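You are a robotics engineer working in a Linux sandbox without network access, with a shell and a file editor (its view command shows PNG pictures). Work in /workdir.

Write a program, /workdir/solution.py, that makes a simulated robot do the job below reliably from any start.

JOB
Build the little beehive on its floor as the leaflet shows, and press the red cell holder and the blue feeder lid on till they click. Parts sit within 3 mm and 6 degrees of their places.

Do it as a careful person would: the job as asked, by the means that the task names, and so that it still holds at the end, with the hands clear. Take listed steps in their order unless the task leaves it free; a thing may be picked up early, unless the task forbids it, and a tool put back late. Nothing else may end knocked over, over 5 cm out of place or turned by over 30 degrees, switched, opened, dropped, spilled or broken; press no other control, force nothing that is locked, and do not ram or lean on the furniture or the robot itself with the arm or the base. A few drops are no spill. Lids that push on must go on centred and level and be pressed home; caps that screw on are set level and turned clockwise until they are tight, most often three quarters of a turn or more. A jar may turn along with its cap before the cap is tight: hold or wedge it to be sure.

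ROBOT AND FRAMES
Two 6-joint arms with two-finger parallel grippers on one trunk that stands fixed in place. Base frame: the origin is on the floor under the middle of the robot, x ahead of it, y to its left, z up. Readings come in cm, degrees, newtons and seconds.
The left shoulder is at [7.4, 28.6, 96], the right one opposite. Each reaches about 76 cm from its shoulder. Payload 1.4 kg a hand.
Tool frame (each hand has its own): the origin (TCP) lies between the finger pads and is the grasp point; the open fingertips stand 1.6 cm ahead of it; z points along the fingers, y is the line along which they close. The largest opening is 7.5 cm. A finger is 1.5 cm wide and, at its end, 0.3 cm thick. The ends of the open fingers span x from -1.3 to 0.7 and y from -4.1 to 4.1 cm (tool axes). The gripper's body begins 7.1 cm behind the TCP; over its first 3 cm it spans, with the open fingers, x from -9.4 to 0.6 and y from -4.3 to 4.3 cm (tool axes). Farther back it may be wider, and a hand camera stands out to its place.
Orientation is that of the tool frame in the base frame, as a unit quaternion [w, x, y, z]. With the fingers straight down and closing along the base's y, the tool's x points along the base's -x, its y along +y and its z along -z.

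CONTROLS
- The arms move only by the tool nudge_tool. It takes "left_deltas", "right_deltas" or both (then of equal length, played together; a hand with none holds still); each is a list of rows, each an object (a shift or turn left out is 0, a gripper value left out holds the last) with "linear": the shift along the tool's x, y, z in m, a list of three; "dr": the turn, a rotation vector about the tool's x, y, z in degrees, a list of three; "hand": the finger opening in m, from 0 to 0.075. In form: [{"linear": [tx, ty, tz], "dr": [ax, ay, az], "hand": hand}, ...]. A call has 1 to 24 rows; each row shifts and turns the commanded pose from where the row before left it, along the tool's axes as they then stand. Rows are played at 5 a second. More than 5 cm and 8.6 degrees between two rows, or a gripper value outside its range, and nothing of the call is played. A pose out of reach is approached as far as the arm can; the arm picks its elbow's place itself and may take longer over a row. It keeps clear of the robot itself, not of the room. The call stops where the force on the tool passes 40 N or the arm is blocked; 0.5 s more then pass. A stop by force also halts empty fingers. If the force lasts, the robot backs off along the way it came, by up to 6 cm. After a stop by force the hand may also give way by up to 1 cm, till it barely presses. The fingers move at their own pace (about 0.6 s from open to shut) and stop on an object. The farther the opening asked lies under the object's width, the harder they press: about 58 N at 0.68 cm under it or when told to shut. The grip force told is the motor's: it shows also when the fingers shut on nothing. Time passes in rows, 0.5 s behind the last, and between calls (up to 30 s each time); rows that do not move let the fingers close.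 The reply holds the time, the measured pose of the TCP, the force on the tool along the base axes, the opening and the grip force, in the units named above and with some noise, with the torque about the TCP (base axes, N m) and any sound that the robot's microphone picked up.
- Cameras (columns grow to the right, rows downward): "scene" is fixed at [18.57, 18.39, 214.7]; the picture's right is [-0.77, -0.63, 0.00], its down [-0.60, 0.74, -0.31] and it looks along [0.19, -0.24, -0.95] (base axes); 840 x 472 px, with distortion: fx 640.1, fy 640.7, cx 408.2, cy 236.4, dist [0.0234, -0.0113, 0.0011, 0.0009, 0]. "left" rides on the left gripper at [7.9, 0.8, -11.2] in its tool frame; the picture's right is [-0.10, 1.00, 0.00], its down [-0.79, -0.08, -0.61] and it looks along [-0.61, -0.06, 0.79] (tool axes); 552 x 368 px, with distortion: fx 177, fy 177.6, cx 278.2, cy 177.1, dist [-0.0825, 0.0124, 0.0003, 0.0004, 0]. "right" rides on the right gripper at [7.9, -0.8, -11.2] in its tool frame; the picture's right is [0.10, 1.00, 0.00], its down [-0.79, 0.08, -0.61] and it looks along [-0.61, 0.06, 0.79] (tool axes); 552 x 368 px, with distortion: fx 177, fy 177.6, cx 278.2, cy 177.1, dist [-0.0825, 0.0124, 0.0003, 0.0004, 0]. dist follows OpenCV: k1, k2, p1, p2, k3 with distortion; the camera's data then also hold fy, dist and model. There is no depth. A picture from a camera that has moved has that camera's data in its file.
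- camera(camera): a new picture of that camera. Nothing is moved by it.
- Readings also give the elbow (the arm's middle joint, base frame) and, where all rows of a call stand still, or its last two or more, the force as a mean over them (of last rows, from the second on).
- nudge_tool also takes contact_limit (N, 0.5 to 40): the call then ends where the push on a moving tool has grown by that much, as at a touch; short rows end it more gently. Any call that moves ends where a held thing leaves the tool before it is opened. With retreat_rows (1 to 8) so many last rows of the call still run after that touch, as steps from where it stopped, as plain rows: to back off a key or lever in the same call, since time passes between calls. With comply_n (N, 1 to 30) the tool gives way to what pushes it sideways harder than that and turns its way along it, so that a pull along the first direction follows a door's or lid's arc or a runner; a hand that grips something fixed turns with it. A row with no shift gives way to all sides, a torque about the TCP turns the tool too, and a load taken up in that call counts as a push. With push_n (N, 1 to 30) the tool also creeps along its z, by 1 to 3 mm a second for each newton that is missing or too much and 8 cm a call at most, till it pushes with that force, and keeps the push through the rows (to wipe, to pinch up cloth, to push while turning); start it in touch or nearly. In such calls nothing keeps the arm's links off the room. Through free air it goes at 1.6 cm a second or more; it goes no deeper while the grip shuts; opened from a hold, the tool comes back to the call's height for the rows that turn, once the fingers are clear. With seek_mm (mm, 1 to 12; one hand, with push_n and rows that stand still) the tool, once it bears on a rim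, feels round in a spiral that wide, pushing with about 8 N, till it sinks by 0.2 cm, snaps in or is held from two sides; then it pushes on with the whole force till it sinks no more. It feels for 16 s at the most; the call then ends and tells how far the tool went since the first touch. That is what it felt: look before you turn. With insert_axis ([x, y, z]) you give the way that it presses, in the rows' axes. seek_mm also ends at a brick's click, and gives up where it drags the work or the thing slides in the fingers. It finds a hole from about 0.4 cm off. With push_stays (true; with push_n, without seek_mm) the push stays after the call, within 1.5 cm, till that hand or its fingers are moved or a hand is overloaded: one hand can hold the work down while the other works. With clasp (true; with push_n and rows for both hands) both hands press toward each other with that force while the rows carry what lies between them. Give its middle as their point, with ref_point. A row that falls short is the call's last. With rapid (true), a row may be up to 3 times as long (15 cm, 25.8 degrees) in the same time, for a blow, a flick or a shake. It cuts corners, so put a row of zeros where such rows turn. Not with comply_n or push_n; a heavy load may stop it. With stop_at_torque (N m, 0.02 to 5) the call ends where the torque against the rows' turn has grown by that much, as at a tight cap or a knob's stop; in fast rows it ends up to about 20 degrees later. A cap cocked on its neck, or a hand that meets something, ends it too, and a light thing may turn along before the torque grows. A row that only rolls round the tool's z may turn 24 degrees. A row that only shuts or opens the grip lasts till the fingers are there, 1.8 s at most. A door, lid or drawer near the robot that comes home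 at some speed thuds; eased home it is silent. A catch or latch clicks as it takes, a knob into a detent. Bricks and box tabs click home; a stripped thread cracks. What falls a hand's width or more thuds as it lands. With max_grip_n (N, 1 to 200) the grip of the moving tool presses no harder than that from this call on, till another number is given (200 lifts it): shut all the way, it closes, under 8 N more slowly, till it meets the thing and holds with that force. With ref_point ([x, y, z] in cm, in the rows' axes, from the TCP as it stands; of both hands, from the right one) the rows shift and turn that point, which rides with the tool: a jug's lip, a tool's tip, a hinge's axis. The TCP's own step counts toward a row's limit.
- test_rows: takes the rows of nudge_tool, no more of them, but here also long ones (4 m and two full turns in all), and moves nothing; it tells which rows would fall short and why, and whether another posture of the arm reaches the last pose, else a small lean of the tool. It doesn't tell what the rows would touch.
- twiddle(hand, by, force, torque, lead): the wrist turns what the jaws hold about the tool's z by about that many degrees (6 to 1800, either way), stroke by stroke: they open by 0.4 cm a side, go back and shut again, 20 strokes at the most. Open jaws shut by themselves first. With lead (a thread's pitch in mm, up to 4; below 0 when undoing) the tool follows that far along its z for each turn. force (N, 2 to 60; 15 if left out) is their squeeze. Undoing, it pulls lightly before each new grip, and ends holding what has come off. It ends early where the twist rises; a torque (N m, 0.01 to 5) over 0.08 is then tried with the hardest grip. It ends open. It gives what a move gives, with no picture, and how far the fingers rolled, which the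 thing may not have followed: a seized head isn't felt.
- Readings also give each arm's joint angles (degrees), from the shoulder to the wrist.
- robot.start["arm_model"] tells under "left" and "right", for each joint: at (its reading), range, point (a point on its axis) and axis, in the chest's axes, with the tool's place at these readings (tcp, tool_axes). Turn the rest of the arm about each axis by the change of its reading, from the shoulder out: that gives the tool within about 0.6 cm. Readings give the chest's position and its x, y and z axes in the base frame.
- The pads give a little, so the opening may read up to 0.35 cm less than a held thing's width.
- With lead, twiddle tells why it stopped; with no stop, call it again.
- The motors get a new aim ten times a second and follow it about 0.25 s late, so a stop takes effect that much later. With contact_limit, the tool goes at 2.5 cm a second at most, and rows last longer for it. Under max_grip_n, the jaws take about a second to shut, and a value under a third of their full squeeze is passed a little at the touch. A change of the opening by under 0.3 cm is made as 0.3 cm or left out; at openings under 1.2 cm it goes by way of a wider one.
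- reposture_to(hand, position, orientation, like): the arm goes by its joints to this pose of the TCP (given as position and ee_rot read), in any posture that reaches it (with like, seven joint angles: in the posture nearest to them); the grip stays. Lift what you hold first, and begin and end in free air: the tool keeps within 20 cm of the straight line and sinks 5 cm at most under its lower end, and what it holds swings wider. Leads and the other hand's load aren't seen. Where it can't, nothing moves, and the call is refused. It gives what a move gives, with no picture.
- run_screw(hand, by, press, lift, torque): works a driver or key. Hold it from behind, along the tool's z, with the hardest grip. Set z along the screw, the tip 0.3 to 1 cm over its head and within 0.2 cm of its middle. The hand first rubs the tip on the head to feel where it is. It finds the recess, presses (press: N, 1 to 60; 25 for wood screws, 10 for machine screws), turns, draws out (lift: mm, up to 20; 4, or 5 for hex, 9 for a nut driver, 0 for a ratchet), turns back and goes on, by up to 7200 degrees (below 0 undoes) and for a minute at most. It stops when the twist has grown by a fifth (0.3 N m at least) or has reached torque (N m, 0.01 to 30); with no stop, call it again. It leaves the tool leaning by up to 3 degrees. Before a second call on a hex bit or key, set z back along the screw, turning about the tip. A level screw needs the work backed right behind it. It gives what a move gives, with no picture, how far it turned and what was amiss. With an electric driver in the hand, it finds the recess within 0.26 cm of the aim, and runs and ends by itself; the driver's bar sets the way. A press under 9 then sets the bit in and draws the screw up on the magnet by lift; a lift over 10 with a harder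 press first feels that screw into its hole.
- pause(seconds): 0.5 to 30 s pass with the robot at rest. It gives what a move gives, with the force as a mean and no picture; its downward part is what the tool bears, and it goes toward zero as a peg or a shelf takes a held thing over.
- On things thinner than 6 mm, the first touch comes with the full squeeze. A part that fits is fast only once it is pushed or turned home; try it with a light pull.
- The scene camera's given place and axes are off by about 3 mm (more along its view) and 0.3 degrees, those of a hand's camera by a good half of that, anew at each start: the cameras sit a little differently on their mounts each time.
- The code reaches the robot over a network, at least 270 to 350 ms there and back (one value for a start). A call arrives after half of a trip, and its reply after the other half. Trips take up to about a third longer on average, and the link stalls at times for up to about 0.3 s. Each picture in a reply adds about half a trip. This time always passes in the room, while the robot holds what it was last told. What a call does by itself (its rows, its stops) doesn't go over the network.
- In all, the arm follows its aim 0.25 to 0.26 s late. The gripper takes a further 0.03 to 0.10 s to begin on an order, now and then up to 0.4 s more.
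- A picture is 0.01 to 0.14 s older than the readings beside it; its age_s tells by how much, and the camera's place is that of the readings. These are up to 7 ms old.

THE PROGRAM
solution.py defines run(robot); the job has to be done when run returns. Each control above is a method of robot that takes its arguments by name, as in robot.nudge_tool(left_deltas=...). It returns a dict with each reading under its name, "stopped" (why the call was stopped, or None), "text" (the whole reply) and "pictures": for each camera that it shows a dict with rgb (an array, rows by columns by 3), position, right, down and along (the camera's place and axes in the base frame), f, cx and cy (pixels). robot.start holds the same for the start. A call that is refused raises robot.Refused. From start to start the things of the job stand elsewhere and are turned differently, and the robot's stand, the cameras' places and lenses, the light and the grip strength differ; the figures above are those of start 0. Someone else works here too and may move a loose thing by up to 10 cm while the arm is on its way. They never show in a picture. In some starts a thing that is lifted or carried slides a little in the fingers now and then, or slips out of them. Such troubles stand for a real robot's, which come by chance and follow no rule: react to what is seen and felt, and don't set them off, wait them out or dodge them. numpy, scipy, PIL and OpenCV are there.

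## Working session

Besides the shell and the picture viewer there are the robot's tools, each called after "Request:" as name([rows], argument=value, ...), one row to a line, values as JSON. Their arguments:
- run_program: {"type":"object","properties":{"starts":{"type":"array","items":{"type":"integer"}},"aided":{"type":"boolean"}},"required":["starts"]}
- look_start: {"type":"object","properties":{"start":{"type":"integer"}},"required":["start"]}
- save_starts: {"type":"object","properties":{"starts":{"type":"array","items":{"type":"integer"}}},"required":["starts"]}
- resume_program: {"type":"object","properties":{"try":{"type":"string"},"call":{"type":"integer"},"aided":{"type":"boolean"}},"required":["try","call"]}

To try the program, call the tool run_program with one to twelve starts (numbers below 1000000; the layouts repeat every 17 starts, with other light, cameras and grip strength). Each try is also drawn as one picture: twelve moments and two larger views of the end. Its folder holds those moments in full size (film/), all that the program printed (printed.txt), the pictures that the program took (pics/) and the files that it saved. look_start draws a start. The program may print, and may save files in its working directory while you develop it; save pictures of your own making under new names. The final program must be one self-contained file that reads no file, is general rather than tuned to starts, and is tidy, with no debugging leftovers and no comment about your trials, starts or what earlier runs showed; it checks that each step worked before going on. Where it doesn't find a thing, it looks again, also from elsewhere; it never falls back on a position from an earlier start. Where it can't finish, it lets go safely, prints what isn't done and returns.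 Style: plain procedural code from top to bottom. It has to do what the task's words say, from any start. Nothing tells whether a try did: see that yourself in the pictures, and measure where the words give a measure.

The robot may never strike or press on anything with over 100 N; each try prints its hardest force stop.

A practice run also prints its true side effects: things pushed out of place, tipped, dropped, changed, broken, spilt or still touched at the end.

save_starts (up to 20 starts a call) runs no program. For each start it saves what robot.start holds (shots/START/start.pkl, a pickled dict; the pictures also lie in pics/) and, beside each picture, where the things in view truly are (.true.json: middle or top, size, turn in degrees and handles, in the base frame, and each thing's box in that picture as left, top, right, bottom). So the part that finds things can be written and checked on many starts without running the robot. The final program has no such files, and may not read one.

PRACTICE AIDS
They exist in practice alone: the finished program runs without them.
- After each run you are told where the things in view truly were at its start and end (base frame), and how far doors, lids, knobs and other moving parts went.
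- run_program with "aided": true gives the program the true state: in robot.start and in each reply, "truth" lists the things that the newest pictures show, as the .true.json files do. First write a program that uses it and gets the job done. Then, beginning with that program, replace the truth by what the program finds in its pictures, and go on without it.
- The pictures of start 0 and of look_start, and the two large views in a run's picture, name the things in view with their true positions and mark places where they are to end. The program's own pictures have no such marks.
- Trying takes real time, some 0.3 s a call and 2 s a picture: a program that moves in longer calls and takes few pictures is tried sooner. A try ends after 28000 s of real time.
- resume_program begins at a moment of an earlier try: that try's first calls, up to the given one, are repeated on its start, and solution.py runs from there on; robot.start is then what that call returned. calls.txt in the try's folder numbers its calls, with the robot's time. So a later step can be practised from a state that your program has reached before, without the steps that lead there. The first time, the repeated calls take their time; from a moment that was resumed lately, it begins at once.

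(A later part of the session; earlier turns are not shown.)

```bash
cd /workdir && cat src/a_geometry.py src/d_world.py src/f_parts.py
```

```text
"""Builds the little beehive as its leaflet shows.

Every part has a shape model whose edges are fitted to the cameras' pictures. The fits tell where the parts are, where
the hands truly are and how a part sits in the fingers; the hands are steered by them. Lengths are in cm, angles in
degrees, poses are 4 x 4 matrices, and a part's origin is the middle of its underside.
"""
import itertools

import cv2
import numpy as np
from scipy.ndimage import binary_fill_holes
from scipy.spatial import ConvexHull
from scipy.spatial.transform import Rotation

# ---------------------------------------------------------------------------------------------------------- geometry

UP = np.array([0.0, 0.0, 1.0])


def pose(place=(0, 0, 0), axes=np.eye(3)):
    out = np.eye(4)
    out[:3, :3], out[:3, 3] = axes, place
    return out


def turned(x=0.0, y=0.0, z=0.0):
    """The pose that turns by the rotation vector (x, y, z)."""
    return pose(axes=cv2.Rodrigues(np.radians([float(x), float(y), float(z)]))[0])


def shifted(x=0.0, y=0.0, z=0.0):
    return pose((x, y, z))


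def stepped(step):
    """The pose of a step: three shifts and a rotation vector."""
    return shifted(*step[:3]) @ turned(*step[3:])


def inverse(frame):
    return pose(-frame[:3, :3].T @ frame[:3, 3], frame[:3, :3].T)


def step_between(first, second):
    """The step, in the first pose's axes, that leads to the second."""
    change = inverse(first) @ second
    return np.r_[change[:3, 3], Rotation.from_matrix(change[:3, :3]).as_rotvec(degrees=True)]


def between(first, second, share):
    return first @ stepped(step_between(first, second) * share)


def carried(frame, points):
    return points @ frame[:3, :3].T + frame[:3, 3]


def into(frame, points):
    return (points - frame[:3, 3]) @ frame[:3, :3]


def length(vectors):
    return np.sqrt(np.sum(np.square(vectors), axis=-1))


def unit(vectors):
    return vectors / (length(vectors)[..., None] + 1e-12)


def yaw_of(frame):
    return np.degrees(np.arctan2(frame[1, 0] - frame[0, 1], frame[0, 0] + frame[1, 1]))


def tilt_of(frame):
    return np.degrees(np.arccos(np.clip(frame[2, 2], -1, 1)))


def wrapped(angle, period=360.0):
    return (angle + period / 2) % period - period / 2


# -------------------------------------------------------------------------------------------------------------- world
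# WORLD holds what the program believes: each body's pose, relative to its parent where it has one. A held part is a
# child of its hand, a part that is built in is a child of the part that carries it, and a thing that has yet to be
# found is a child of "nowhere".

WORLD = {"nowhere": {"parent": None, "pose": np.eye(4)}}
ARMS = {hand: {"error": np.zeros(9)} for hand in HANDS}
RANDOM = np.random.default_rng(0)


class Trouble(Exception):
    """A step has not worked."""


def where(name):
    body = WORLD[name]
    return body["pose"] if body["parent"] is None else where(body["parent"]) @ body["pose"]


def put(name, frame, parent=None):
    WORLD[name] = {"parent": parent, "pose": frame if parent is None else inverse(where(parent)) @ frame}


def forget(name):
    put(name, where(name), "nowhere")


def lineage(name):
    return [] if name is None else [name] + lineage(WORLD[name]["parent"])


def things():
    return [name for name in WORLD if name in SHAPES and "nowhere" not in lineage(name)]


def loose_things():
    return [name for name in things() if WORLD[name]["parent"] is None and name != "floor"]


def true_tool(hand, joints):
    """Where the tool truly is at these readings. An arm's error is six joint angles and a shift."""
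    error = ARMS[hand]["error"]
    return shifted(*error[6:]) @ tool_at(hand, joints + error[:6])


def joints_to_read(hand, tool):
    error = ARMS[hand]["error"]
    return joints_for(hand, shifted(*-error[6:]) @ tool) - error[:6]


def corners(x, y, z):
    return np.array(list(itertools.product(x, y, z)), float)


def make_hull(points):
    hull = ConvexHull(points)
    return {"corners": points[hull.vertices], "planes": np.unique(np.round(hull.equations, 4), axis=0),
            "faces": points[hull.simplices]}


# The hand in the tool's axes; a finger as it stands on the side of +y with the grip shut.
FINGER_NECK = corners((-2.6, 0.65), (0, 0.58), (-1.2,))
FINGER_HULLS = [make_hull(np.vstack([corners((-0.35, 0.65), (0, 0.2), (1.6,)), FINGER_NECK])),
                make_hull(np.vstack([FINGER_NECK, corners((-6.0, 0.65), (0, 2.3), (-5.4,)),
                                     corners((-7.5, 0.65), (0, 2.3), (-7.2,))]))]
PALM_HULLS = [make_hull(corners((-9.4, 0.65), (-4.3, 4.3), (-10.1, -6.4))),
              make_hull(corners((-7.4, -1.4), (-3.0, 3.0), (-19.0, -10.1)))]
CAMERA_HULLS = [make_hull(corners((6.8, 10.2), (-2.2, 2.2), (-13.6, -10.0))),
                make_hull(corners((-1.4, 8.0), (-1.2, 1.2), (-14.5, -12.0)))]
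LINK_HULLS = {1: make_hull(corners((-4.5, 4.5), (-5.0, 5.0), (-4.0, 31.0))),
              2: make_hull(corners((-9.5, -2.0), (-4.0, 4.0), (-4.0, 28.0))),
              3: make_hull(corners((-8.5, 3.5), (-3.5, 3.5), (-3.0, 10.5)))}


def robot_hulls(hand, with_camera=True):
    """The arm's convex pieces, each with its pose."""
    tool, half = where(hand), ARMS[hand]["opening"] / 2
    frames = joint_frames(hand, ARMS[hand]["joints"])
    pieces = [(hull, frames[index]) for index, hull in LINK_HULLS.items()]
    pieces += [(hull, tool) for hull in PALM_HULLS + (CAMERA_HULLS if with_camera else [])]
    return pieces + [(hull, tool @ np.diag([1, side, 1, 1]) @ shifted(y=half))
                     for hull in FINGER_HULLS for side in (-1, 1)]


def hull_hides(hull, eye, points, grown):
    normals, offsets = hull["planes"][:, :3], hull["planes"][:, 3] - grown
    rates = (points - eye) @ normals.T
    shares = -(normals @ eye + offsets) / np.where(np.abs(rates) < 1e-9, 1e-9, rates)
    return np.where(rates < 0, shares, 0).max(axis=1) < np.minimum(np.where(rates >= 0, shares, 1).min(axis=1), 1)


def robot_hides(camera, points):
    eye = where(camera)[:3, 3]
    hidden = np.zeros(len(points), bool)
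    for hand in HANDS:
        own = hand in lineage(camera)
        for hull, frame in robot_hulls(hand, with_camera=not own):
            hidden |= hull_hides(hull, into(frame, eye), into(frame, points), 0.15 if own else 0.4)
    return hidden


def things_hide(camera, points, names):
    eye = where(camera)[:3, 3]
    hidden = np.zeros(len(points), bool)
    for name in names:
        frame = where(name)
        hidden |= first_hit(SHAPES[name], into(frame, eye), into(frame, points), -0.02) < 1
    return hidden


# -------------------------------------------------------------------------------------------------------------- parts
# The hive's x runs along its long side, and its entrance faces -y.

TABLE = 74.0
FRAMES = ["frame 1", "frame 2", "frame 3", "frame 4"]
SMALL = ["grille", "block", "holder", "dish", "cup", "lid"]
ORDER = ["grille", "block", "box", *FRAMES, "dummy", "crown", "holder", "dish", "cup", "lid", "roof"]

SHAPES = {
    "floor": make_shape(
        mirrored((7.7, 8.9, 5.3, 6.5, 0, 0.4), "xy") + mirrored((4.2, 8.9, -6.5, 6.5, 0.4, 0.8), "x")
        + mirrored((-4.2, 4.2, 2.7, 6.5, 0.4, 0.8), "y") + mirrored((4.95, 8.9, -6.5, 6.5, 0.8, 1.4), "x")
        + mirrored((-4.95, 4.95, 3.45, 6.5, 0.8, 1.4), "y") + mirrored((7.5, 8.9, -6.5, 6.5, 1.4, 3.0), "x")
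        + mirrored((3.55, 7.5, -6.5, -5.5, 1.4, 3.0), "x") + mirrored((6.75, 7.35, 4.75, 5.35, 1.4, 3.9), "xy")
        + mirrored((2.6, 3.4, -5.25, -5.0, 1.4, 1.7), "x") + mirrored((2.6, 3.4, -6.9, -6.65, 1.4, 1.7), "x")
        + [(-7.5, 7.5, 5.5, 6.5, 1.4, 3.0), (-5.5, 5.5, -9.5, -6.5, 1.0, 1.4)]),
    "grille": make_shape([(-4.8, 4.8, -3.3, 3.3, 0, 0.4), (-2, 2, -0.55, 0.55, 0.4, 1.6)]),
    "block": make_shape([(-3.4, 3.4, -0.6, 0.6, 0.7, 1.55)] + mirrored((1.07, 3.4, -0.6, 0.6, 0, 0.7), "x")),
    "box": make_shape(
        mirrored((7.5, 8.9, -6.5, 6.5, 0, 9), "x") + mirrored((-7.5, 7.5, 5.5, 6.5, 0, 8), "y")
        + mirrored((-7.5, 7.5, 6.1, 6.5, 8, 9), "y") + mirrored((0.9, 2.1, 5.5, 6.1, 8, 9), "xy")
        + mirrored((3.9, 5.1, 5.5, 6.1, 8, 9), "xy") + mirrored((6.9, 7.5, 5.5, 6.1, 8, 9), "xy"),
        [(x, 0, 0, 0.25, 9, 9.75) for x in (-8.2, 8.2)]),
    **dict.fromkeys(FRAMES, make_shape(
        [(-0.8, 0.8, -6, 6, 6.7, 7.6), (-0.6, 0.6, -4.4, 4.4, 0, 0.65), (-0.3, 0.3, -4.4, 4.4, 0.65, 6.7)]
        + mirrored((-0.6, 0.6, 4.4, 5, 0, 6.7), "y"))),
    "dummy": make_shape([(-0.8, 0.8, -6, 6, 6.7, 7.6), (-0.5, 0.5, -5, 5, 0, 6.7)]),
    "crown": make_shape([(-8.9, 8.9, -6.5, 6.5, 0, 0.8), (0.6, 1.9, -3.1, 3.1, 0.8, 2.4)],
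                        holes=[(-4.2, 0, 1.14, 0.8), (4.8, 0, 0.94, 0.8), (-8.2, 0, 0.35, 0.8), (8.2, 0, 0.35, 0.8)]),
    "holder": make_shape(tubes=[(0, 0, 0, 0.78, 0, 0.68), (0, 0, 0, 1.36, 0.68, 1.95)]),
    "dish": make_shape(tubes=[(0, 0, 0, 1.0, 0, 0.6), (0, 0, 0, 3.0, 0.6, 0.9), (0, 0, 2.67, 3.0, 0.9, 3.0),
                              (0, 0, 0, 0.65, 0.9, 2.3)]),
    "cup": make_shape(tubes=[(0, 0, 0, 1.22, 0, 1.87)]),
    "lid": make_shape(tubes=[(0, 0, 0, 2.6, 0, 0.4), (0, 0, 0, 2.97, 0.38, 0.67), (0, 0, 0, 0.85, 0.67, 1.8)]),
    "roof": make_shape([(-9.8, 9.8, -7.4, 7.4, 0, 5.9), (-10, 10, -7.6, 7.6, 5.9, 6.05),
                        (-4.45, 4.45, -0.9, 0.9, 6.05, 7.8)]),
    "stand": make_shape(
        [(-8.5, 8.5, -6.3, 6.3, 0, 0.6)] + mirrored((-8.5, 8.5, 5.4, 6.3, 0.6, 7.9), "y")
        + mirrored((1.1, 2.3, 5.4, 6.3, 7.9, 8.2), "xy") + mirrored((4.5, 5.7, 5.4, 6.3, 7.9, 8.2), "xy")
        + mirrored((7.9, 8.5, 5.4, 6.3, 7.9, 8.2), "xy")),
    "leaflet": make_shape([(-21, 21, 0, 14, 0, 0.1)], spacing=0.8),
    "sheet": make_shape([(-21, 21, 0, 29.7, 0, 0.2)], spacing=0.8)}
IN_STAND = {name: shifted(x, 0, 1.2) for name, x in zip(FRAMES + ["dummy"], (-6.8, -3.4, 3.4, 6.8, 0))}
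COMES_WITH = {"stand": IN_STAND, "leaflet": {"sheet": shifted(z=0.8) @ turned(x=59)}}


def finger_outline(opening):
    """Points along the edges at which a hand's camera sees its own fingers against the room."""
    knots = np.array([(-4.4, 0.09, -3.4), (-1.58, -0.05, 0.02), (-0.35, -0.03, 1.49), (0.65, 0.03, 1.6),
                      (0.65, 0.24, 1.6), (0.6, 0.75, -1.08), (0.72, 2.0, -4.39)]) + (0, opening / 2, 0)
    lines = [np.linspace(knots[i], knots[i + 1], 15) * (1, side, 1) for i in (0, 1, 2, 4, 5) for side in (-1, 1)]
    return {"points": np.vstack([(line[1:] + line[:-1]) / 2 for line in lines]), "tubes": [],
            "along": unit(np.vstack([np.diff(line, axis=0) for line in lines]))}


OUTLINES = {**SHAPES, **dict.fromkeys(HANDS, finger_outline(7.5))}


def make_rim(height, key=0.0, play=(0.09, 0.09), roomy=True):
    """An edge that a part can catch on, at a height above its seat. key: the height, in the part, of what has to fit.
    play: how far off it may be in x and y. roomy: whether there is room for a run-up above the edge."""
    return {"height": height, "key": key * UP, "play": np.array(play), "roomy": roomy}


def make_part(fold, weight, holds, carrier=None, seat=(0, 0, 0), rims=(make_rim(0),), lift=0.0, clicks=False):
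    """fold: in how many turns the part looks the same. weight: in newtons. holds: where the fingertips take it, as
    (x, y, z, heading, width). lift: from how high it has to come straight down."""
    grasps = [(tool_pose((x, y, z + 0.5 * abs(np.sin(np.radians(pitch)))), heading, pitch) @ shifted(-0.15, 0, -1.6),
               width, ((pitch - 10) / 20 if clicks else pitch / 55) ** 2 + 3 * (width > 6.5))
              for x, y, z, heading, width in holds for pitch in np.arange(-30, 61, 7.5)]
    return {"turns": np.array([turned(z=360 * i / fold) for i in range(fold)]), "round": fold > 2, "weight": weight,
            **{column: np.array(values) for column, values in zip(("grasps", "widths", "costs"), zip(*grasps))},
            "carrier": carrier, "seat": shifted(*seat), "rims": rims, "lift": max(lift, rims[0]["height"]),
            "clicks": clicks}


PARTS = {
    "floor": make_part(1, 2.0, [(x, -0.4, 1.75, heading, 1.4) for x in (-8.2, 8.2) for heading in (-90, 90)]
                       + [(0, 6, 1.75, heading, 1.0) for heading in (0, 180)]),
    "grille": make_part(2, 0.3, [(0, 0, 0.65, 0, 1.1)], "floor", (0, 0, 0.85), [make_rim(0.55)], 3.1),
    "block": make_part(2, 0.1, [(0, 0, 0.4, 0, 1.2), (0, 0, 0.4, 90, 6.8)], "floor", (0, -5.95, 1.4),
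                       [make_rim(1.6, play=(0.09, 0.13)), make_rim(0.4, play=(0.3, 0.09), roomy=False)]),
    "box": make_part(2, 2.6, [(side * 8.2, 0, 6.8, 90, 1.4) for side in (-1, 1)]
                     + [(0, side * 6, 6.3, 0, 1.0) for side in (-1, 1)], "floor", (0, 0, 3), [make_rim(0.9)]),
    **{name: make_part(2, 0.5, [(0, 0, 6.65, 90, 1.6)], "box", (x, 0, 1.3),
                       [make_rim(6.7, play=(0.35, 0.22), roomy=False), make_rim(1.0, key=6.7)], 8.3)
       for name, x in zip(FRAMES + ["dummy"], (-6, -3, 0, 3, 6))},
    "crown": make_part(1, 1.2, [(1.25, 0, 1.05, heading, 1.3) for heading in (-90, 90)], "box", (0, 0, 9.05),
                       [make_rim(0.75)]),
    "holder": make_part(24, 0.1, [(0, 0, 1.05, 0, 2.8)], "crown", (4.8, 0, 0.14), [make_rim(0.66)], 2.4, clicks=True),
    "dish": make_part(24, 0.3, [(0, 0, 1.3, 0, 6.0)], "crown", (-4.2, 0, 0.2), [make_rim(0.6)], 2.2),
    "cup": make_part(24, 0.1, [(0, 0, 0.7, 0, 2.5)], "dish", (0, 0, 0.85), [make_rim(1.45)], 2.1),
    "lid": make_part(24, 0.2, [(0, 0, 0.9, 0, 1.7)], "dish", (0, 0, 2.6), [make_rim(0.4)], clicks=True),
    "roof": make_part(2, 3.0, [(x, 0, 6.4, 0, 1.8) for x in (0.5, 2)], "crown", (0, 0, -0.65), [make_rim(1.45)], 5.3)}
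BUILT = []


def seat_in_hive(name):
    part = PARTS[name]
    return part["seat"] if part["carrier"] is None else seat_in_hive(part["carrier"]) @ part["seat"]


def seat_of(name):
    return where(PARTS[name]["carrier"]) @ PARTS[name]["seat"]
```

```bash
cd /workdir && cat src/i_move.py src/j_look.py
```

```text
# ------------------------------------------------------------------------------------------------------------- moving
# A joint's command has to lead its reading by a steady sag and, while it turns, by the slack of its friction. Both are
# learnt on the way. A joint that breaks loose goes some least way, so a smaller change needs a run-up.

SAG = np.array([0.0, -0.27, 0.0, -0.2, 0.0, 0.05])
SLACK = np.array([0.4, 1.35, 0.82, 0.64, 0.72, 0.6])
LEAST_CHANGE = np.array([0.25, 0.5, 0.45, 0.35, 0.35, 0.35])
RUN_UP = np.array([0.7, 1.1, 1.1, 1.0, 1.0, 1.0])
RUN_UP_WAY = np.array([1, 1, 1, -1, 1, 1])
RUN_UP_ERROR = np.array([0.12, 0.23, 0.35, 0.22, 0.15, 0.18])
STIFFNESS = np.array([80.0, 80.0, 80.0, 10.0, 10.0, 10.0])      # N m per radian
JOINT_SETS = np.array(list(itertools.product((0, 1), repeat=6)))
SHOULDER = np.eye(6)[1]
TCP = np.zeros(3)
HEARD = []


def take_readings(reply):
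    HEARD.extend(sound for sound in ("click", "snap") if sound in reply["text"])
    for hand in HANDS:
        ARMS[hand]["opening"] = reply[hand + "_opening"]
        assume(hand, read_joints(reply, hand))


def has_clicked():
    """Whether the part that is next has been heard to click home."""
    return bool(HEARD) and any(PARTS[name]["clicks"] for name in ORDER[len(BUILT):][:1])


def wake_arms(robot):
    """Takes the first readings, and sets the cameras where they are said to be."""
    pictures = robot.start["pictures"]
    take_readings(robot.start)
    put("scene camera", camera_pose(pictures["scene"]))
    for hand in HANDS:
        ARMS[hand].update(command=ARMS[hand]["joints"], sag=SAG, slack=SLACK, seen_at=None, width=0.0,
                          doubt=np.array([np.diag([0.2, slack / 4]) ** 2 for slack in SLACK]))
        put(hand + " camera", where(hand) @ inverse(read_tool(robot.start, hand)) @ camera_pose(pictures[hand]), hand)


def doubt_sag(hand, degrees):
    ARMS[hand]["doubt"][:, 0, 0] += degrees ** 2


def point_rates(hand, point, joints=None):
    """The jacobian for a point in the tool's axes."""
    joints = ARMS[hand]["joints"] if joints is None else joints
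    rates = jacobian(hand, joints)
    rates[:3] += np.cross(np.radians(rates[3:].T), true_tool(hand, joints)[:3, :3] @ point).T
    return rates


def lead_for(hand, joints, point, force):
    """How far the joints' commands have to lead for a point of the tool to bear upward with a force."""
    return np.degrees(np.degrees(point_rates(hand, point, joints)[2]) / 100 * force / STIFFNESS)


def sag_at(hand, joints):
    """The lead that holds the arm in a posture, with what it carries."""
    return ARMS[hand]["sag"] + sum(
        lead_for(hand, joints, into(where(hand), carried(where(name), SOLIDS[name].mean(axis=0))), PARTS[name]["weight"])
        for name in held_by(hand))


def learnt_lead(hand):
    return {key: ARMS[hand][key].copy() for key in ("sag", "slack", "doubt")}


def learn_lead(hand, way, shortfall):
    """A Kalman step for each joint's sag and slack, from how far it fell short of its aim when turning that way, or
    strayed when it was to stand still."""
    arm, rates = ARMS[hand], np.c_[(way != 0) | (np.abs(shortfall) > 0.25), way]
    spread = np.einsum("jab,jb->ja", arm["doubt"], rates)
    gain = spread / (np.sum(spread * rates, axis=1) + RUN_UP_ERROR ** 2)[:, None]
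    arm["sag"] = np.clip(arm["sag"] + gain[:, 0] * np.clip(shortfall, -0.8, 0.8), -3, 3)
    arm["slack"] = np.clip(arm["slack"] + gain[:, 1] * np.clip(shortfall, -0.4, 0.4), SLACK / 3, SLACK * 2.5)
    arm["doubt"] += np.diag([0.05, 0.015]) ** 2 - gain[:, :, None] * spread[:, None]


def rows_through(hand, commands):
    tools = [tool_at(hand, joints) for joints in [ARMS[hand]["command"], *commands]]
    return [row_between(*pair) for pair in zip(tools, tools[1:])]


def stay_put(robot, hand, reply):
    """Makes the place where the arm has got to its command again."""
    command = ARMS[hand]["joints"]
    try:
        take_readings(robot.reposture_to(hand=hand, position=reply[hand + "_position"],
                                         orientation=reply[hand + "_ee_rot"], like=reply[hand + "_joint angles"]))
    except robot.Refused:
        return
    ARMS[hand].update(command=command, sag=SAG)
    doubt_sag(hand, 0.3)


def play(robot, hand, commands, opening=None):
    """Plays joint commands as rows, and makes sure that the arm got through and still has what it held."""
    arm = ARMS[hand]
    commands = np.clip(commands, JOINT_LOW + (0, 0, 6, 0, 0, 0), JOINT_HIGH)
    commands = postures_along(hand, [arm["command"], *commands], 4.6, 8.0)
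    rows = rows_through(hand, commands)
    if opening is not None:
        rows[0]["hand"] = min(opening, 7.5) / 100
    for first in range(0, len(rows), 24):
        reply = robot.nudge_tool(**{hand + "_deltas": rows[first:first + 24]})
        take_readings(reply)
        arm["command"] = arm["joints"] if reply["stopped"] else commands[first:first + 24][-1]
        hindered = reply["stopped"] or "out of reach" in reply["text"]
        if "out of reach" in reply["text"] and "other arm" not in reply["text"]:
            SHUNNED[hand].append((arm["command"], 20))
        if hindered:
            stay_put(robot, hand, reply)
        if held_by(hand) and arm["opening"] < arm["width"] / 3:
            name = held_by(hand)[0]
            forget(name)
            raise Trouble(f"the {name} slipped out of the fingers")
        if hindered:
            raise Trouble(f"the {hand} arm was hindered")
    return reply


def set_grip(robot, hand, opening):
    play(robot, hand, [ARMS[hand]["command"]] * 3, opening)
    doubt_sag(hand, 0.3)


def travel(robot, hand, goal, opening=None):
    """Takes the arm briskly to a posture, clear of everything."""
    arm, goal = ARMS[hand], np.clip(goal, JOINT_LOW + (2, 2, 10, 2, 2, 2), JOINT_HIGH - 2)
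    if np.abs(goal - arm["joints"]).max() < 3 and (opening is None or abs(opening - arm["opening"]) < 0.3):
        return
    way = plan_way(hand, goal)[1]
    last = next((corner for corner in way[::-1] if np.abs(goal - corner).max() > 1), way[0])
    rest = goal + sag_at(hand, goal)
    end = rest + arm["slack"] * np.clip((goal - last) / 3, -0.6, 0.6)
    fine = postures_along(hand, [arm["command"], *way[1:-1], end], 0.75, 1.45)
    steps = {0, 2, *range(5, len(fine), 3 if held_by(hand) else 5), *(len(fine) - back for back in (1, 2, 4))}
    commands = [posture for step, posture in enumerate(fine) if step in steps] + [end, rest]
    trial = robot.test_rows(**{hand + "_deltas": rows_through(hand, commands[::-1 - len(commands) // 24][::-1])})
    if "would meet" in trial["text"]:
        SHUNNED[hand].append((goal, 20))
        raise Trouble(f"the {hand} arm can't get there")
    reply = play(robot, hand, commands, opening)
    doubt_sag(hand, 0.2)
    if np.abs(goal - arm["joints"]).max() > 3.5:
        stay_put(robot, hand, reply)


def park(robot, hand):
    travel(robot, hand, REST[hand])


def go_to(robot, hand, tool, opening=None):
    """Takes the tool briskly to a pose; the other arm makes way first where it has to."""
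    goal = joints_to_read(hand, tool)
    if is_in_way(other_hand(hand), goal):
        park(robot, other_hand(hand))
    travel(robot, hand, goal, opening)


def creep(robot, hand, change, free=True, run_up=False):
    """Turns the joints slowly by change and leaves them slack. In free air it learns their sag and slack."""
    arm, way = ARMS[hand], np.sign(change)
    if run_up:
        way = np.where(np.abs(change) < RUN_UP, np.abs(way) * RUN_UP_WAY, way)
    aim = arm["joints"] + change
    rest = aim + sag_at(hand, aim)
    end = rest + way * arm["slack"]
    if run_up:
        ramp = [end - share * way * (RUN_UP + 2 * arm["slack"]) for share in (1, 1, 0.75, 0.5, 0.25, 0)]
    else:
        count = max(2, len(postures_along(hand, [arm["joints"], aim], 0.6, 1.8)))
        ramp = list(np.linspace(end - change - 0.1 * way * arm["slack"], end, count + 1))
    play(robot, hand, ramp + [end, end, rest])
    if free:
        learn_lead(hand, way, aim - arm["joints"])


def best_change(hand, rates, wanted, run_up=False):
    """The change that does most of what the wanted one does, by these weighed rates. Each joint that turns adds its
    own error, and one that would turn by under its least change without a run-up is unsure."""
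    joints, miss, used = ARMS[hand]["joints"], rates @ wanted, rates.T * JOINT_SETS[:, :, None]
    changes = np.linalg.solve(used @ used.transpose(0, 2, 1) + 0.01 * np.eye(6), (used @ miss)[..., None])[..., 0]
    changes = (np.clip(joints + changes, JOINT_LOW + SLACK + 0.5, JOINT_HIGH - SLACK - 0.5) - joints) * JOINT_SETS
    errors = np.where(run_up | (np.abs(changes) > LEAST_CHANGE), RUN_UP_ERROR * 0.5, LEAST_CHANGE)
    costs = length(np.hstack([changes @ rates.T - miss, errors * JOINT_SETS * length(rates.T)]))
    return changes[run_up + np.argmin(costs[int(run_up):])]


def steer(robot, hand, goal, point=TCP, twist=0.4, free=True):
    """One slow step toward a tool pose, judged at a point in the tool's axes. twist: the turn that hardly matters."""
    rates = point_rates(hand, point) / np.array([0.06, 0.06, 0.1, 0.7, 0.7, twist])[:, None]
    change = best_change(hand, rates, joints_to_read(hand, goal) - ARMS[hand]["joints"])
    if change.any():
        creep(robot, hand, change, free)


def glide(robot, hand, goal, point=TCP, twist=0.4, within=0.25):
    """Moves the hand slowly, and straight up or down, to a tool pose."""
    def miss():
        return carried(goal, point) - carried(where(hand), point)

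    lead = learnt_lead(hand)
    for _ in range(int(abs(miss()[2]) / 3.2) + 4):
        rise = miss()[2]
        steer(robot, hand, shifted(z=rise / np.ceil(abs(rise) / 3.5 + 1e-6) - rise) @ goal, point, twist)
        if length(miss()) < within:
            return
    ARMS[hand].update(lead)
    if length(miss()) > within + 0.4:
        raise Trouble(f"the {hand} hand is blocked")


def is_in_reach(hand, tool):
    joints = joints_to_read(hand, tool)
    return np.all((joints > JOINT_LOW + (0, 0, 14, 0, 0, 0)) & (joints < JOINT_HIGH))


def lift(robot, hand, height, gently=True):
    """Raises the hand straight up, as far as the arm reaches."""
    start = where(hand)
    rises = [1.0] * gently + list(np.linspace(gently, height, int(np.ceil((height - gently) / 3.5)) + 1)[1:])
    for rise in rises:
        if rise <= 1 or is_in_reach(hand, shifted(z=rise) @ start):
            steer(robot, hand, shifted(z=rise) @ start, free=rise > 1)


def sink(robot, hand, goal, point=TCP, twist=0.4):
    """Lowers the hand along the upright line through the goal till it bears on something or is well under the goal."""
    step = 0.7
    while step < 1.5 and where(hand)[2, 3] > goal[2, 3] - 0.4 and not has_clicked():
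        height = where(hand)[2, 3]
        steer(robot, hand, shifted(z=height - step - goal[2, 3]) @ goal, point, twist, free=False)
        if height - where(hand)[2, 3] < 0.35:
            step += 0.5 if where(hand)[2, 3] > goal[2, 3] + 0.2 else 1


def bear_down(robot, hand, force):
    """Sets the arm to press straight down with about this force, in newtons, from where it stands."""
    arm = ARMS[hand]
    end = arm["joints"] + sag_at(hand, arm["joints"]) + lead_for(hand, arm["joints"], TCP, -force)
    return play(robot, hand, postures_along(hand, [arm["command"], end], 0.8, 2) + [end])


# ------------------------------------------------------------------------------------------------------------ looking

ERROR_SPREAD = np.array([0.5, 0.7, 0.7, 1.5, 1.5, 1.5, 0.3, 0.3, 0.3])
HAND_SPREAD = np.array([0.5, 0.5, 0.5, 1.2, 1.2, 1.2])
SURVEY = [(15, -32, 110, 78, 0, 0), (-22, -10, 92, 80, 0, 0), (-25, 22, 55, 84, 0, 0), (10, 10, 70, 82, 0, 0)]
SURE = {"leaflet": 0.2, "roof": 0.42, "crown": 0.3, "floor": 0.22, "stand": 0.3, "box": 0.35,
        "grille": 0.45, "dish": 0.42, "lid": 0.45, "block": 0.4, "holder": 0.45, "cup": 0.45,
        **dict.fromkeys(IN_STAND, 0.4)}
PLAIN, DOUBTFUL = 0.62, 0.42        # of the evidence that a thing is where it is believed to be


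def take_views(robot, cameras):
    return [make_view(camera, robot.camera(camera=camera)["pictures"][camera]) for camera in cameras]


def learn_error(hand):
    """Makes the arm's error explain where the hand has been seen to be."""
    arm, seen = ARMS[hand], where(hand)
    for _ in range(2):
        tool = true_tool(hand, arm["joints"])
        miss = (step_between(tool, seen).reshape(2, 3) @ tool[:3, :3].T).ravel()
        rates = np.c_[jacobian(hand, arm["joints"] + arm["error"][:6]), np.eye(6)[:, :3]] * ERROR_SPREAD
        arm["error"] = arm["error"] + ERROR_SPREAD * np.linalg.lstsq(rates, miss, rcond=None)[0]
    arm["seen_at"] = arm["joints"]


def fit_views(views, spreads, boldness=1):
    """Fits the hands, the things on the table and, within these spreads, the things that are in doubt."""
    hands = sorted((hand for hand in HANDS if any(hand in view["camera"] for view in views)), key=held_by)
    names, doubts = others_than("leaflet"), {}
    spreads = {name: spread * boldness for name, spread in spreads.items()}
    for hand in hands:
        arm = ARMS[hand]
        moved = 99 if arm["seen_at"] is None else np.abs(arm["joints"] - arm["seen_at"]).max()
        doubts[hand] = HAND_SPREAD * min((0.2 + moved / 30) * boldness, 1)
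        for name in set(spreads) & set(held_by(hand)):
            lock_on([view for view in views if hand in view["camera"]], family(name), name, spreads[name])
        for share in (1, 0.3) if moved > 15 else (1,):
            lock_on(views, names, hand, doubts[hand] * share)
    for name in spreads:
        lock_on(views, family(name), name, spreads[name])
    free = {name: table_spread(name, 0.15, 0.7) for name in names if WORLD[name]["parent"] is None}
    free.update({view["camera"]: np.full(6, 0.2) for view in views if "scene" in view["camera"]}, **doubts)
    free.update(spreads)
    fit = refine(views, names, free, {name: WORLD[name]["pose"] for name in free})
    for hand in hands:
        learn_error(hand)
    return fit


def colour_seen(views, name):
    """How many of the points inside a thing the views should show, and in what share of them its colour shows."""
    points, matches = carried(where(name), SOLIDS[name]), []
    for view in views:
        pixels, inside = project(view, points)
        hiding = [other for other in things() if other != name]
        inside &= ~robot_hides(view["camera"], points) & ~things_hide(view["camera"], points, hiding)
        matches += list(shares_of(view, values_at(view["soft"], pixels[inside])) @ paint_of(name))
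    return len(matches), np.sum(matches) / max(1, len(matches))


def evidence(views, fit, name):
    """How well edges and colours bear out a thing's pose, from 0 to 1. What hardly shows isn't doubted."""
    counts, shares = np.transpose([fit[member] for member in family(name)])
    count, colour = colour_seen(views, name)
    by_colour = max(0.25, counts.sum() / 400 - 0.1) + (1.5 * count * colour + 6) / (count + 12)
    return min((counts @ shares + 10) / (counts.sum() + 14), by_colour)


def look(robot, cameras, spreads):
    """Takes pictures and fits them, with wider spreads where needed. Makes sure that the things in doubt are there."""
    views, before, fits = take_views(robot, cameras), (dict(WORLD), dict(ARMS)), []
    for boldness in (1, 2.5, 5):
        for state, start in zip((WORLD, ARMS), before):
            state.update({name: dict(entry) for name, entry in start.items()})
        fit = fit_views(views, spreads, boldness)
        scores = {name: evidence(views, fit, name) for name in spreads}
        fits.append((sum(scores.values()) - 0.02 * boldness, scores, dict(WORLD), dict(ARMS)))
        if min(scores.values()) > PLAIN:
            break
    _, scores, world, arms = max(fits, key=lambda entry: entry[0])
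    WORLD.update(world)
    for hand in HANDS:
        ARMS[hand] = before[1][hand]
        ARMS[hand].update(arms[hand])
    if min(scores.values()) < DOUBTFUL:
        raise Trouble(f"the {min(scores, key=scores.get)} isn't where it was expected")


def find_in_place(views, name):
    """Looks whether a part that has been lost is in a slot of the stand or on its seat. Returns whether it is."""
    places = [("stand", slot) for slot in IN_STAND.values()] * (name in IN_STAND)
    places += [(PARTS[name]["carrier"], PARTS[name]["seat"])] * (name == ORDER[len(BUILT)])
    last = where(name)
    for carrier, place in [(carrier, where(carrier) @ place) for carrier, place in places if carrier in things()]:
        taken = any(length(where(other)[:3, 3] - place[:3, 3]) < 1 for other in things() if other in IN_STAND)
        if length((place - last)[:2, 3]) < 8 and not taken:
            put(name, place, carrier)
            lock_on(views, [name], name, seat_spread(name, 1))
            fit = refine(views, [name], {name: seat_spread(name, 1)}, {name: WORLD[name]["pose"]})
            if fit[name][0] > 30 and evidence(views, fit, name) > 0.72:
                return True
            put(name, last, "nowhere")
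    return False


def find(views, name):
    """Searches the views for a thing on the table, and keeps it where it fits best if that is well enough."""
    if name in PARTS and find_in_place(views, name):
        return 1.0
    score, frame = search(views, name, shifted(z=TABLE))
    put(name, frame, None if score > SURE[name] else "nowhere")
    return score


def settle_turn(views, name):
    """Turns a thing round that looks nearly the same after half a turn, if it fits clearly better that way."""
    now = where(name)
    kept, other = (search(views, name, shifted(z=TABLE), [(*now[:2, 3], yaw_of(now) + turn)]) for turn in (0, 180))
    put(name, other[1] if other[0] > 1.05 * kept[0] + 0.01 else now)


def find_bearings(views):
    """From the first views: the table, the large things, and how the cameras sit on the hands and the hands point."""
    for view in views:
        learn_table_tint(view)
    map_ground(views[0])
    for name in SURE:
        put(name, np.eye(4), "nowhere")
    for name, members in COMES_WITH.items():
        for member, place in members.items():
            put(member, place, name)
    for name in missing_things():
        if name not in SMALL:
            find(views[:1], name)
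    for hand, view in zip(HANDS, views[1:]):
        camera = view["camera"]
        refine([view], [hand], {camera: np.array([0.15, 0.15, 0.2, 0.17, 0.17, 0.17])}, {camera: WORLD[camera]["pose"]})
        aim_by_colour(view, hand)


def missing_things():
    return [name for name in SURE if WORLD[name]["parent"] == "nowhere"]


def survey(robot, wanted, least=1):
    """Checks what is on the table and searches for what is missing, from at least so many postures and till the
    wanted things are found."""
    for count, posture in enumerate(SURVEY, 1):
        for hand in HANDS:
            mirror = [1 if hand == "left" else -1, 1, 1, 1, 1, 1]
            travel(robot, hand, np.array(posture, float) * mirror, None if held_by(hand) else 7.5)
        views = take_views(robot, ["scene", *HANDS])
        if not TABLE_TINT:
            find_bearings(views)
        fit = fit_views(views, {name: slip_spread(name, 2) for hand in HANDS for name in held_by(hand)})
        for name in [name for name in fit if WORLD[name]["parent"] is None and evidence(views, fit, name) < DOUBTFUL]:
            forget(name)
        for view in views:
            map_ground(view)
        for name in missing_things():
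            find(views, name)
        for name in ("floor", "crown"):
            if family(name) == [name] and WORLD[name]["parent"] is None:
                settle_turn(views, name)
        if count >= least and set(wanted) <= set(things()):
            return


def slip_spread(name, scale):
    """The spread of a held part, in its own axes: it can shift and turn between the pads, and little across them."""
    across = np.abs(WORLD[name]["pose"][1, :3])
    spread = np.r_[0.25 - 0.19 * across, 0.8 + 1.7 * across] * scale
    spread[5] *= 1e-3 if PARTS[name]["round"] else 1
    return spread


def seat_spread(name, scale):
    return np.array([0.15, 0.15, 0.15, 1.5, 1.5, 1e-3 if PARTS[name]["round"] else 1.5]) * scale


def carrier_spreads(name, scale):
    """The spreads of a thing that carries another, and of what it stands on the table with."""
    base = lineage(name)[-1]
    spreads = {base: table_spread(base, 0.3 * scale, 2 * scale)}
    if name != base:
        spreads[name] = seat_spread(name, 0.5) * (1, 1, 0.1, 0.1, 0.1, 0.3)
    return spreads


def rest_spreads(name, scale):
    """The spreads of a thing at rest, and of what carries it."""
    if WORLD[name]["parent"] is None:
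        return {name: table_spread(name, 0.5 * scale, 4 * scale)}
    return {**carrier_spreads(WORLD[name]["parent"], scale), name: seat_spread(name, scale)}
```

```bash
cd /workdir && cat dev/e10.py dev/hook.py dev/tp.py mk.sh
```

```text
DEV['max'] = 12; DEV['fails'] = []
_bi = build_in
def build_in(robot, name):
    if DEV['fails'].count(name) >= 3 and not holder_of(name):
        say('SKIP', name); print('SKIP', name)
        if name in ('box', 'crown', 'dish'): raise _Abort()
        BUILT.append(name); return
    try: _bi(robot, name)
    except Trouble as e:
        DEV['fails'].append(name); raise
_sv10 = survey
def survey(robot, wanted, least=1):
    _sv10(robot, wanted, least)
    if BUILT or DEV['n']:
        name = ORDER[len(BUILT)]
        if name not in things():
            say('SKIP lost', name); print('SKIP lost', name)
            if name in ('box', 'crown', 'dish', 'roof'): raise _Abort()
            SURE.pop(name); ORDER.remove(name); raise Trouble('skipped')
_ph10 = press_home
def press_home(robot, hand):
    if held_by(hand) and int(robot.start['left_joint angles'][0] * 10) % 3 == 0 and DEV.get('top', True):
        say('skipping the held press'); return
    _ph10(robot, hand)


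# ---- development hooks
import pickle, time, copy, traceback
np.set_printoptions(precision=2, suppress=True, linewidth=200)
LOG = []; DEV = {'truth': {}, 'call': 0, 'pics': [], 't': 0, 'cpu': time.process_time(), 'max': 4, 'n': 0}
_TN={'hive floor':'floor','floor grille':'grille','entrance block':'block','brood box':'box','dummy board':'dummy','crown board':'crown','feeder dish':'dish','feeder cup':'cup','hive roof':'roof','queen cell holder':'holder','feeder lid':'lid','frame stand':'stand'}
_txt = open('trace.txt', 'w')
def say(*a):
    print(f"[{DEV['call']} {DEV['t']:.0f}s]", *a, file=_txt, flush=True)
_STD = ('t:', 'left_', 'right_', 'chest ', 'left joints', 'right joints')
class Spy:
    def __init__(s, r): s.r = r; s.start = r.start; s.Refused = r.Refused
    def __getattr__(s, k):
        def f(**kw):
            DEV['call'] += 1
            try: r = getattr(s.r, k)(**kw)
            except s.Refused as e: say('REFUSED', k, e); raise
            if r.get('truth'): DEV['truth'] = r['truth']
            if k == 'camera':
                c = kw['camera']; DEV['pics'].append((DEV['call'], c, {a: b for a, b in r['pictures'][c].items() if a != 'rgb'}))
            elif k == 'test_rows':
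                if 'short' in r['text'] and any('short' in a for a in r): say('TEST', r['text'][:400])
            else:
                DEV['t'] = r.get('t', DEV['t']); DEV['reply'] = r
                LOG.append(('call', DEV['call'], k, {a: b for a, b in r.items() if a not in ('text', 'pictures', 'truth')}, {h: ARMS[h]['command'] for h in HANDS}))
                if r['stopped']: say('STOPPED', k, r['stopped'])
                for l in r['text'].split('\n'):
                    if l.strip() and not l.startswith(_STD) and 'stops so far' not in l: say('TEXT', l[:300])
            return r
        return f
def _state(): return copy.deepcopy((WORLD, ARMS, TABLE_TINT, BUILT))
def _wrap(name, after):
    f = globals()[name]
    def g(*a, **k):
        r = f(*a, **k); after(r, *a, **k); return r
    globals()[name] = g
_fit_views = fit_views
def fit_views(views, spreads, bold=1):
    s0 = _state(); t = time.process_time(); fit = _fit_views(views, spreads, bold); t = time.process_time() - t
    LOG.append(('look', DEV['call'], DEV['pics'][-len(views):], s0, _state(), spreads, fit, DEV['truth'], bold))
    out = f'look{"" if bold == 1 else " BOLD" + str(bold)} {t:.1f}s all {overall(fit):.2f}'
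    for h in HANDS:
        d = step_between(s0[0][h]['pose'], where(h))
        if np.abs(d).max() > 1e-6: out += f' {h[0]}:{length(d[:3]):.2f},{length(d[3:]):.1f}'
    for n in spreads:
        d = step_between(s0[0][n]['pose'], WORLD[n]['pose']); c = colour_seen(views, n)
        out += f' | {n} n{fit[n][0]} s{fit[n][1]:.2f} c{c[1]:.2f} e{evidence(views, fit, n):.2f} d{length(d[:3]):.2f},{length(d[3:]):.1f}'
        if n in PARTS and PARTS[n]['carrier'] in things() and n not in BUILT:
            e = step_between(nearest_turn(n, seat_of(n)) @ shifted(*PARTS[n]['rims'][-1]['key']), where(n) @ shifted(*PARTS[n]['rims'][-1]['key']))
            if length(e[:2]) < 3: out += f' MISS {e}'
    say(out); return fit
_creep = creep
def creep(robot, hand, change, free=True, run_up=False):
    b = copy.deepcopy(ARMS[hand]); r = _creep(robot, hand, change, free, run_up); c = ARMS[hand]
    LOG.append(('creep', DEV['call'], hand, change, b, copy.deepcopy(c), free, run_up))
    J = jacobian(hand, b['joints'])[:3]
    say('   creep', hand[0], 'RU' * run_up, 'ask', J @ change, 'got', J @ (c['joints'] - b['joints']), 'dq', change, 'err', c['joints'] - b['joints'] - change); return r
_wrap('find', lambda r, v, n: say('find', n, len(v), f'{r:.2f}', where(n)[:3, 3], f'{yaw_of(where(n)):.0f}'))
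_wrap('plan_grasp', lambda r, n, g, *a, **k: say('plan', n, r and (r['hand'], f"{r['cost']:.1f} pitch {180 - tilt_of(r['grasp']):.0f} open {r['opening']} {r['slant']}")))
_wrap('choose_site', lambda r: say('site', r[0][:3, 3], yaw_of(r[0]), r[1]))
_wrap('travel', lambda r, ro, h, g, *a, **k: say('travel', h, np.round(g), 'err', ARMS[h]['joints'] - g))
_wrap('set_grip', lambda r, ro, h, o, *a, **k: say('grip', h, o, ARMS[h]['opening'], DEV['reply'][h + '_grasp_force']))
_wrap('bear_down', lambda r, ro, h, f: say('bear', f, r[h + '_contact_force'], where(h)[:3, 3]))
_wrap('poise', lambda r, ro, n, rim, o: say(f'poised {n} miss {miss_at_rim(n, rim, o):.3f} h {height_over(n, rim):.2f}'))
_wrap('survey', lambda r, *a, **k: LOG.append(('ground', DEV['call'], copy.deepcopy(GROUND), _state())))
_wrap('stay_put', lambda r, ro, h, re: say('RESYNC', h))
def _done(tag):
    def f(r, ro, n=None, *a, **k):
        say(f'=== {tag} {n} {r}')
        if tag == 'build_in': pickle.dump(LOG, open('log.pkl', 'wb'))
    return f
for _n in ('pick', 'pass_rim', 'press_home', 'set_down', 'build_in'): _wrap(_n, _done(_n))
class _Abort(BaseException): pass
_print = print
def print(*a, **k):
    if a and a[0] == 'Setback:' and not isinstance(a[1], Trouble): say('EXCEPTION', ''.join(traceback.format_exception(a[1]))); DEV['n'] += 1
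    _print(*a, **k)
def _trouble(self, *a):
    Exception.__init__(self, *a); say('TROUBLE', *a); DEV['n'] += 1
Trouble.__init__ = _trouble
_back_off = back_off
def back_off(robot):
    if DEV['n'] > DEV['max']: raise _Abort()
    pickle.dump(LOG, open('log.pkl', 'wb'))
    _back_off(robot)
_run = run
def run(robot):
    try: _run(Spy(robot))
    except _Abort: print('aborted')
    except Exception: say(traceback.format_exc()); print(traceback.format_exc()[-600:])
    pickle.dump(LOG, open('log.pkl', 'wb')); print('built', len(BUILT), 'cpu', round(time.process_time() - DEV['cpu']))
from core import *
def setw(s):
    st,T=load(s);BUILT.clear()
    if 'stand' not in T: T['stand']=T['dummy']@shifted(z=-1.2)
    put('stand',T['stand'])
    for n,p in T.items(): put(n,p,'stand' if n in IN_STAND else None)
    v=make_view('scene',st['pictures']['scene']);learn_table_tint(v);GROUND['bare'][:]=0;map_ground(v)
    for h in HANDS:
        u=make_view(h,st['pictures'][h]);learn_table_tint(u);map_ground(u)
    GROUND['bare']|=(CELLS[:,0]>T['grille'][0,3]-4)&(CELLS[:,0]<62)&(abs(CELLS[:,1])<40)
    for h in HANDS: assume(h,REST[h])
    return T
def spot(n,site):
    try: return choose_spot(n,site)
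    except Trouble: return None
if __name__=='__main__':
  for s in map(int,sys.argv[1:]):
    T=setw(s);t=time.time();site,way=choose_site();out=[f'{s} site {site[0,3]:.0f},{site[1,3]:.0f},{yaw_of(site):.0f} {time.time()-t:.0f}s']
    for n in way:
        p=spot(n,site);out.append(f'{n[:2]}>'+('None' if p is None else f'{p[0,3]:.0f},{p[1,3]:.0f}'))
        if p is not None: put(n,p)
    g=plan_grasp('floor',site);out.append('floor '+(f"{g['hand'][0]}{g['cost']:.0f} sl{g['slant']}" if g else 'X'));put('floor',site)
    for n in ORDER:
        seat=site@seat_in_hive(n);g=best_grasp(n,seat)
        if not g or g['cost']>25:
            p=spot(n,site);out.append(f'[{n}->'+('None' if p is None else f'{p[0,3]:.0f},{p[1,3]:.0f},{yaw_of(p):.0f} sl{plan_grasp(n,p)["slant"]} w{plan_grasp(n,p)["width"]}]'))
            if p is not None: put(n,p);g=best_grasp(n,seat)
        out.append(n[:2]+':'+(f"{g['hand'][0]}{g['cost']:.0f}/{180-tilt_of(g['grasp']):.0f}" if g else 'X'))
        put(n,seat,PARTS[n]['carrier']);BUILT.append(n)
    print(' '.join(out),f'{time.time()-t:.0f}s',flush=True)
#!/bin/bash
cd /workdir; if [ "$1" = final ]; then cat src/*.py > solution.py; else cat src/*.py dev/hook.py $1 > solution.py; fi; python -c "import ast;ast.parse(open('solution.py').read())"; wc -l solution.py
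```

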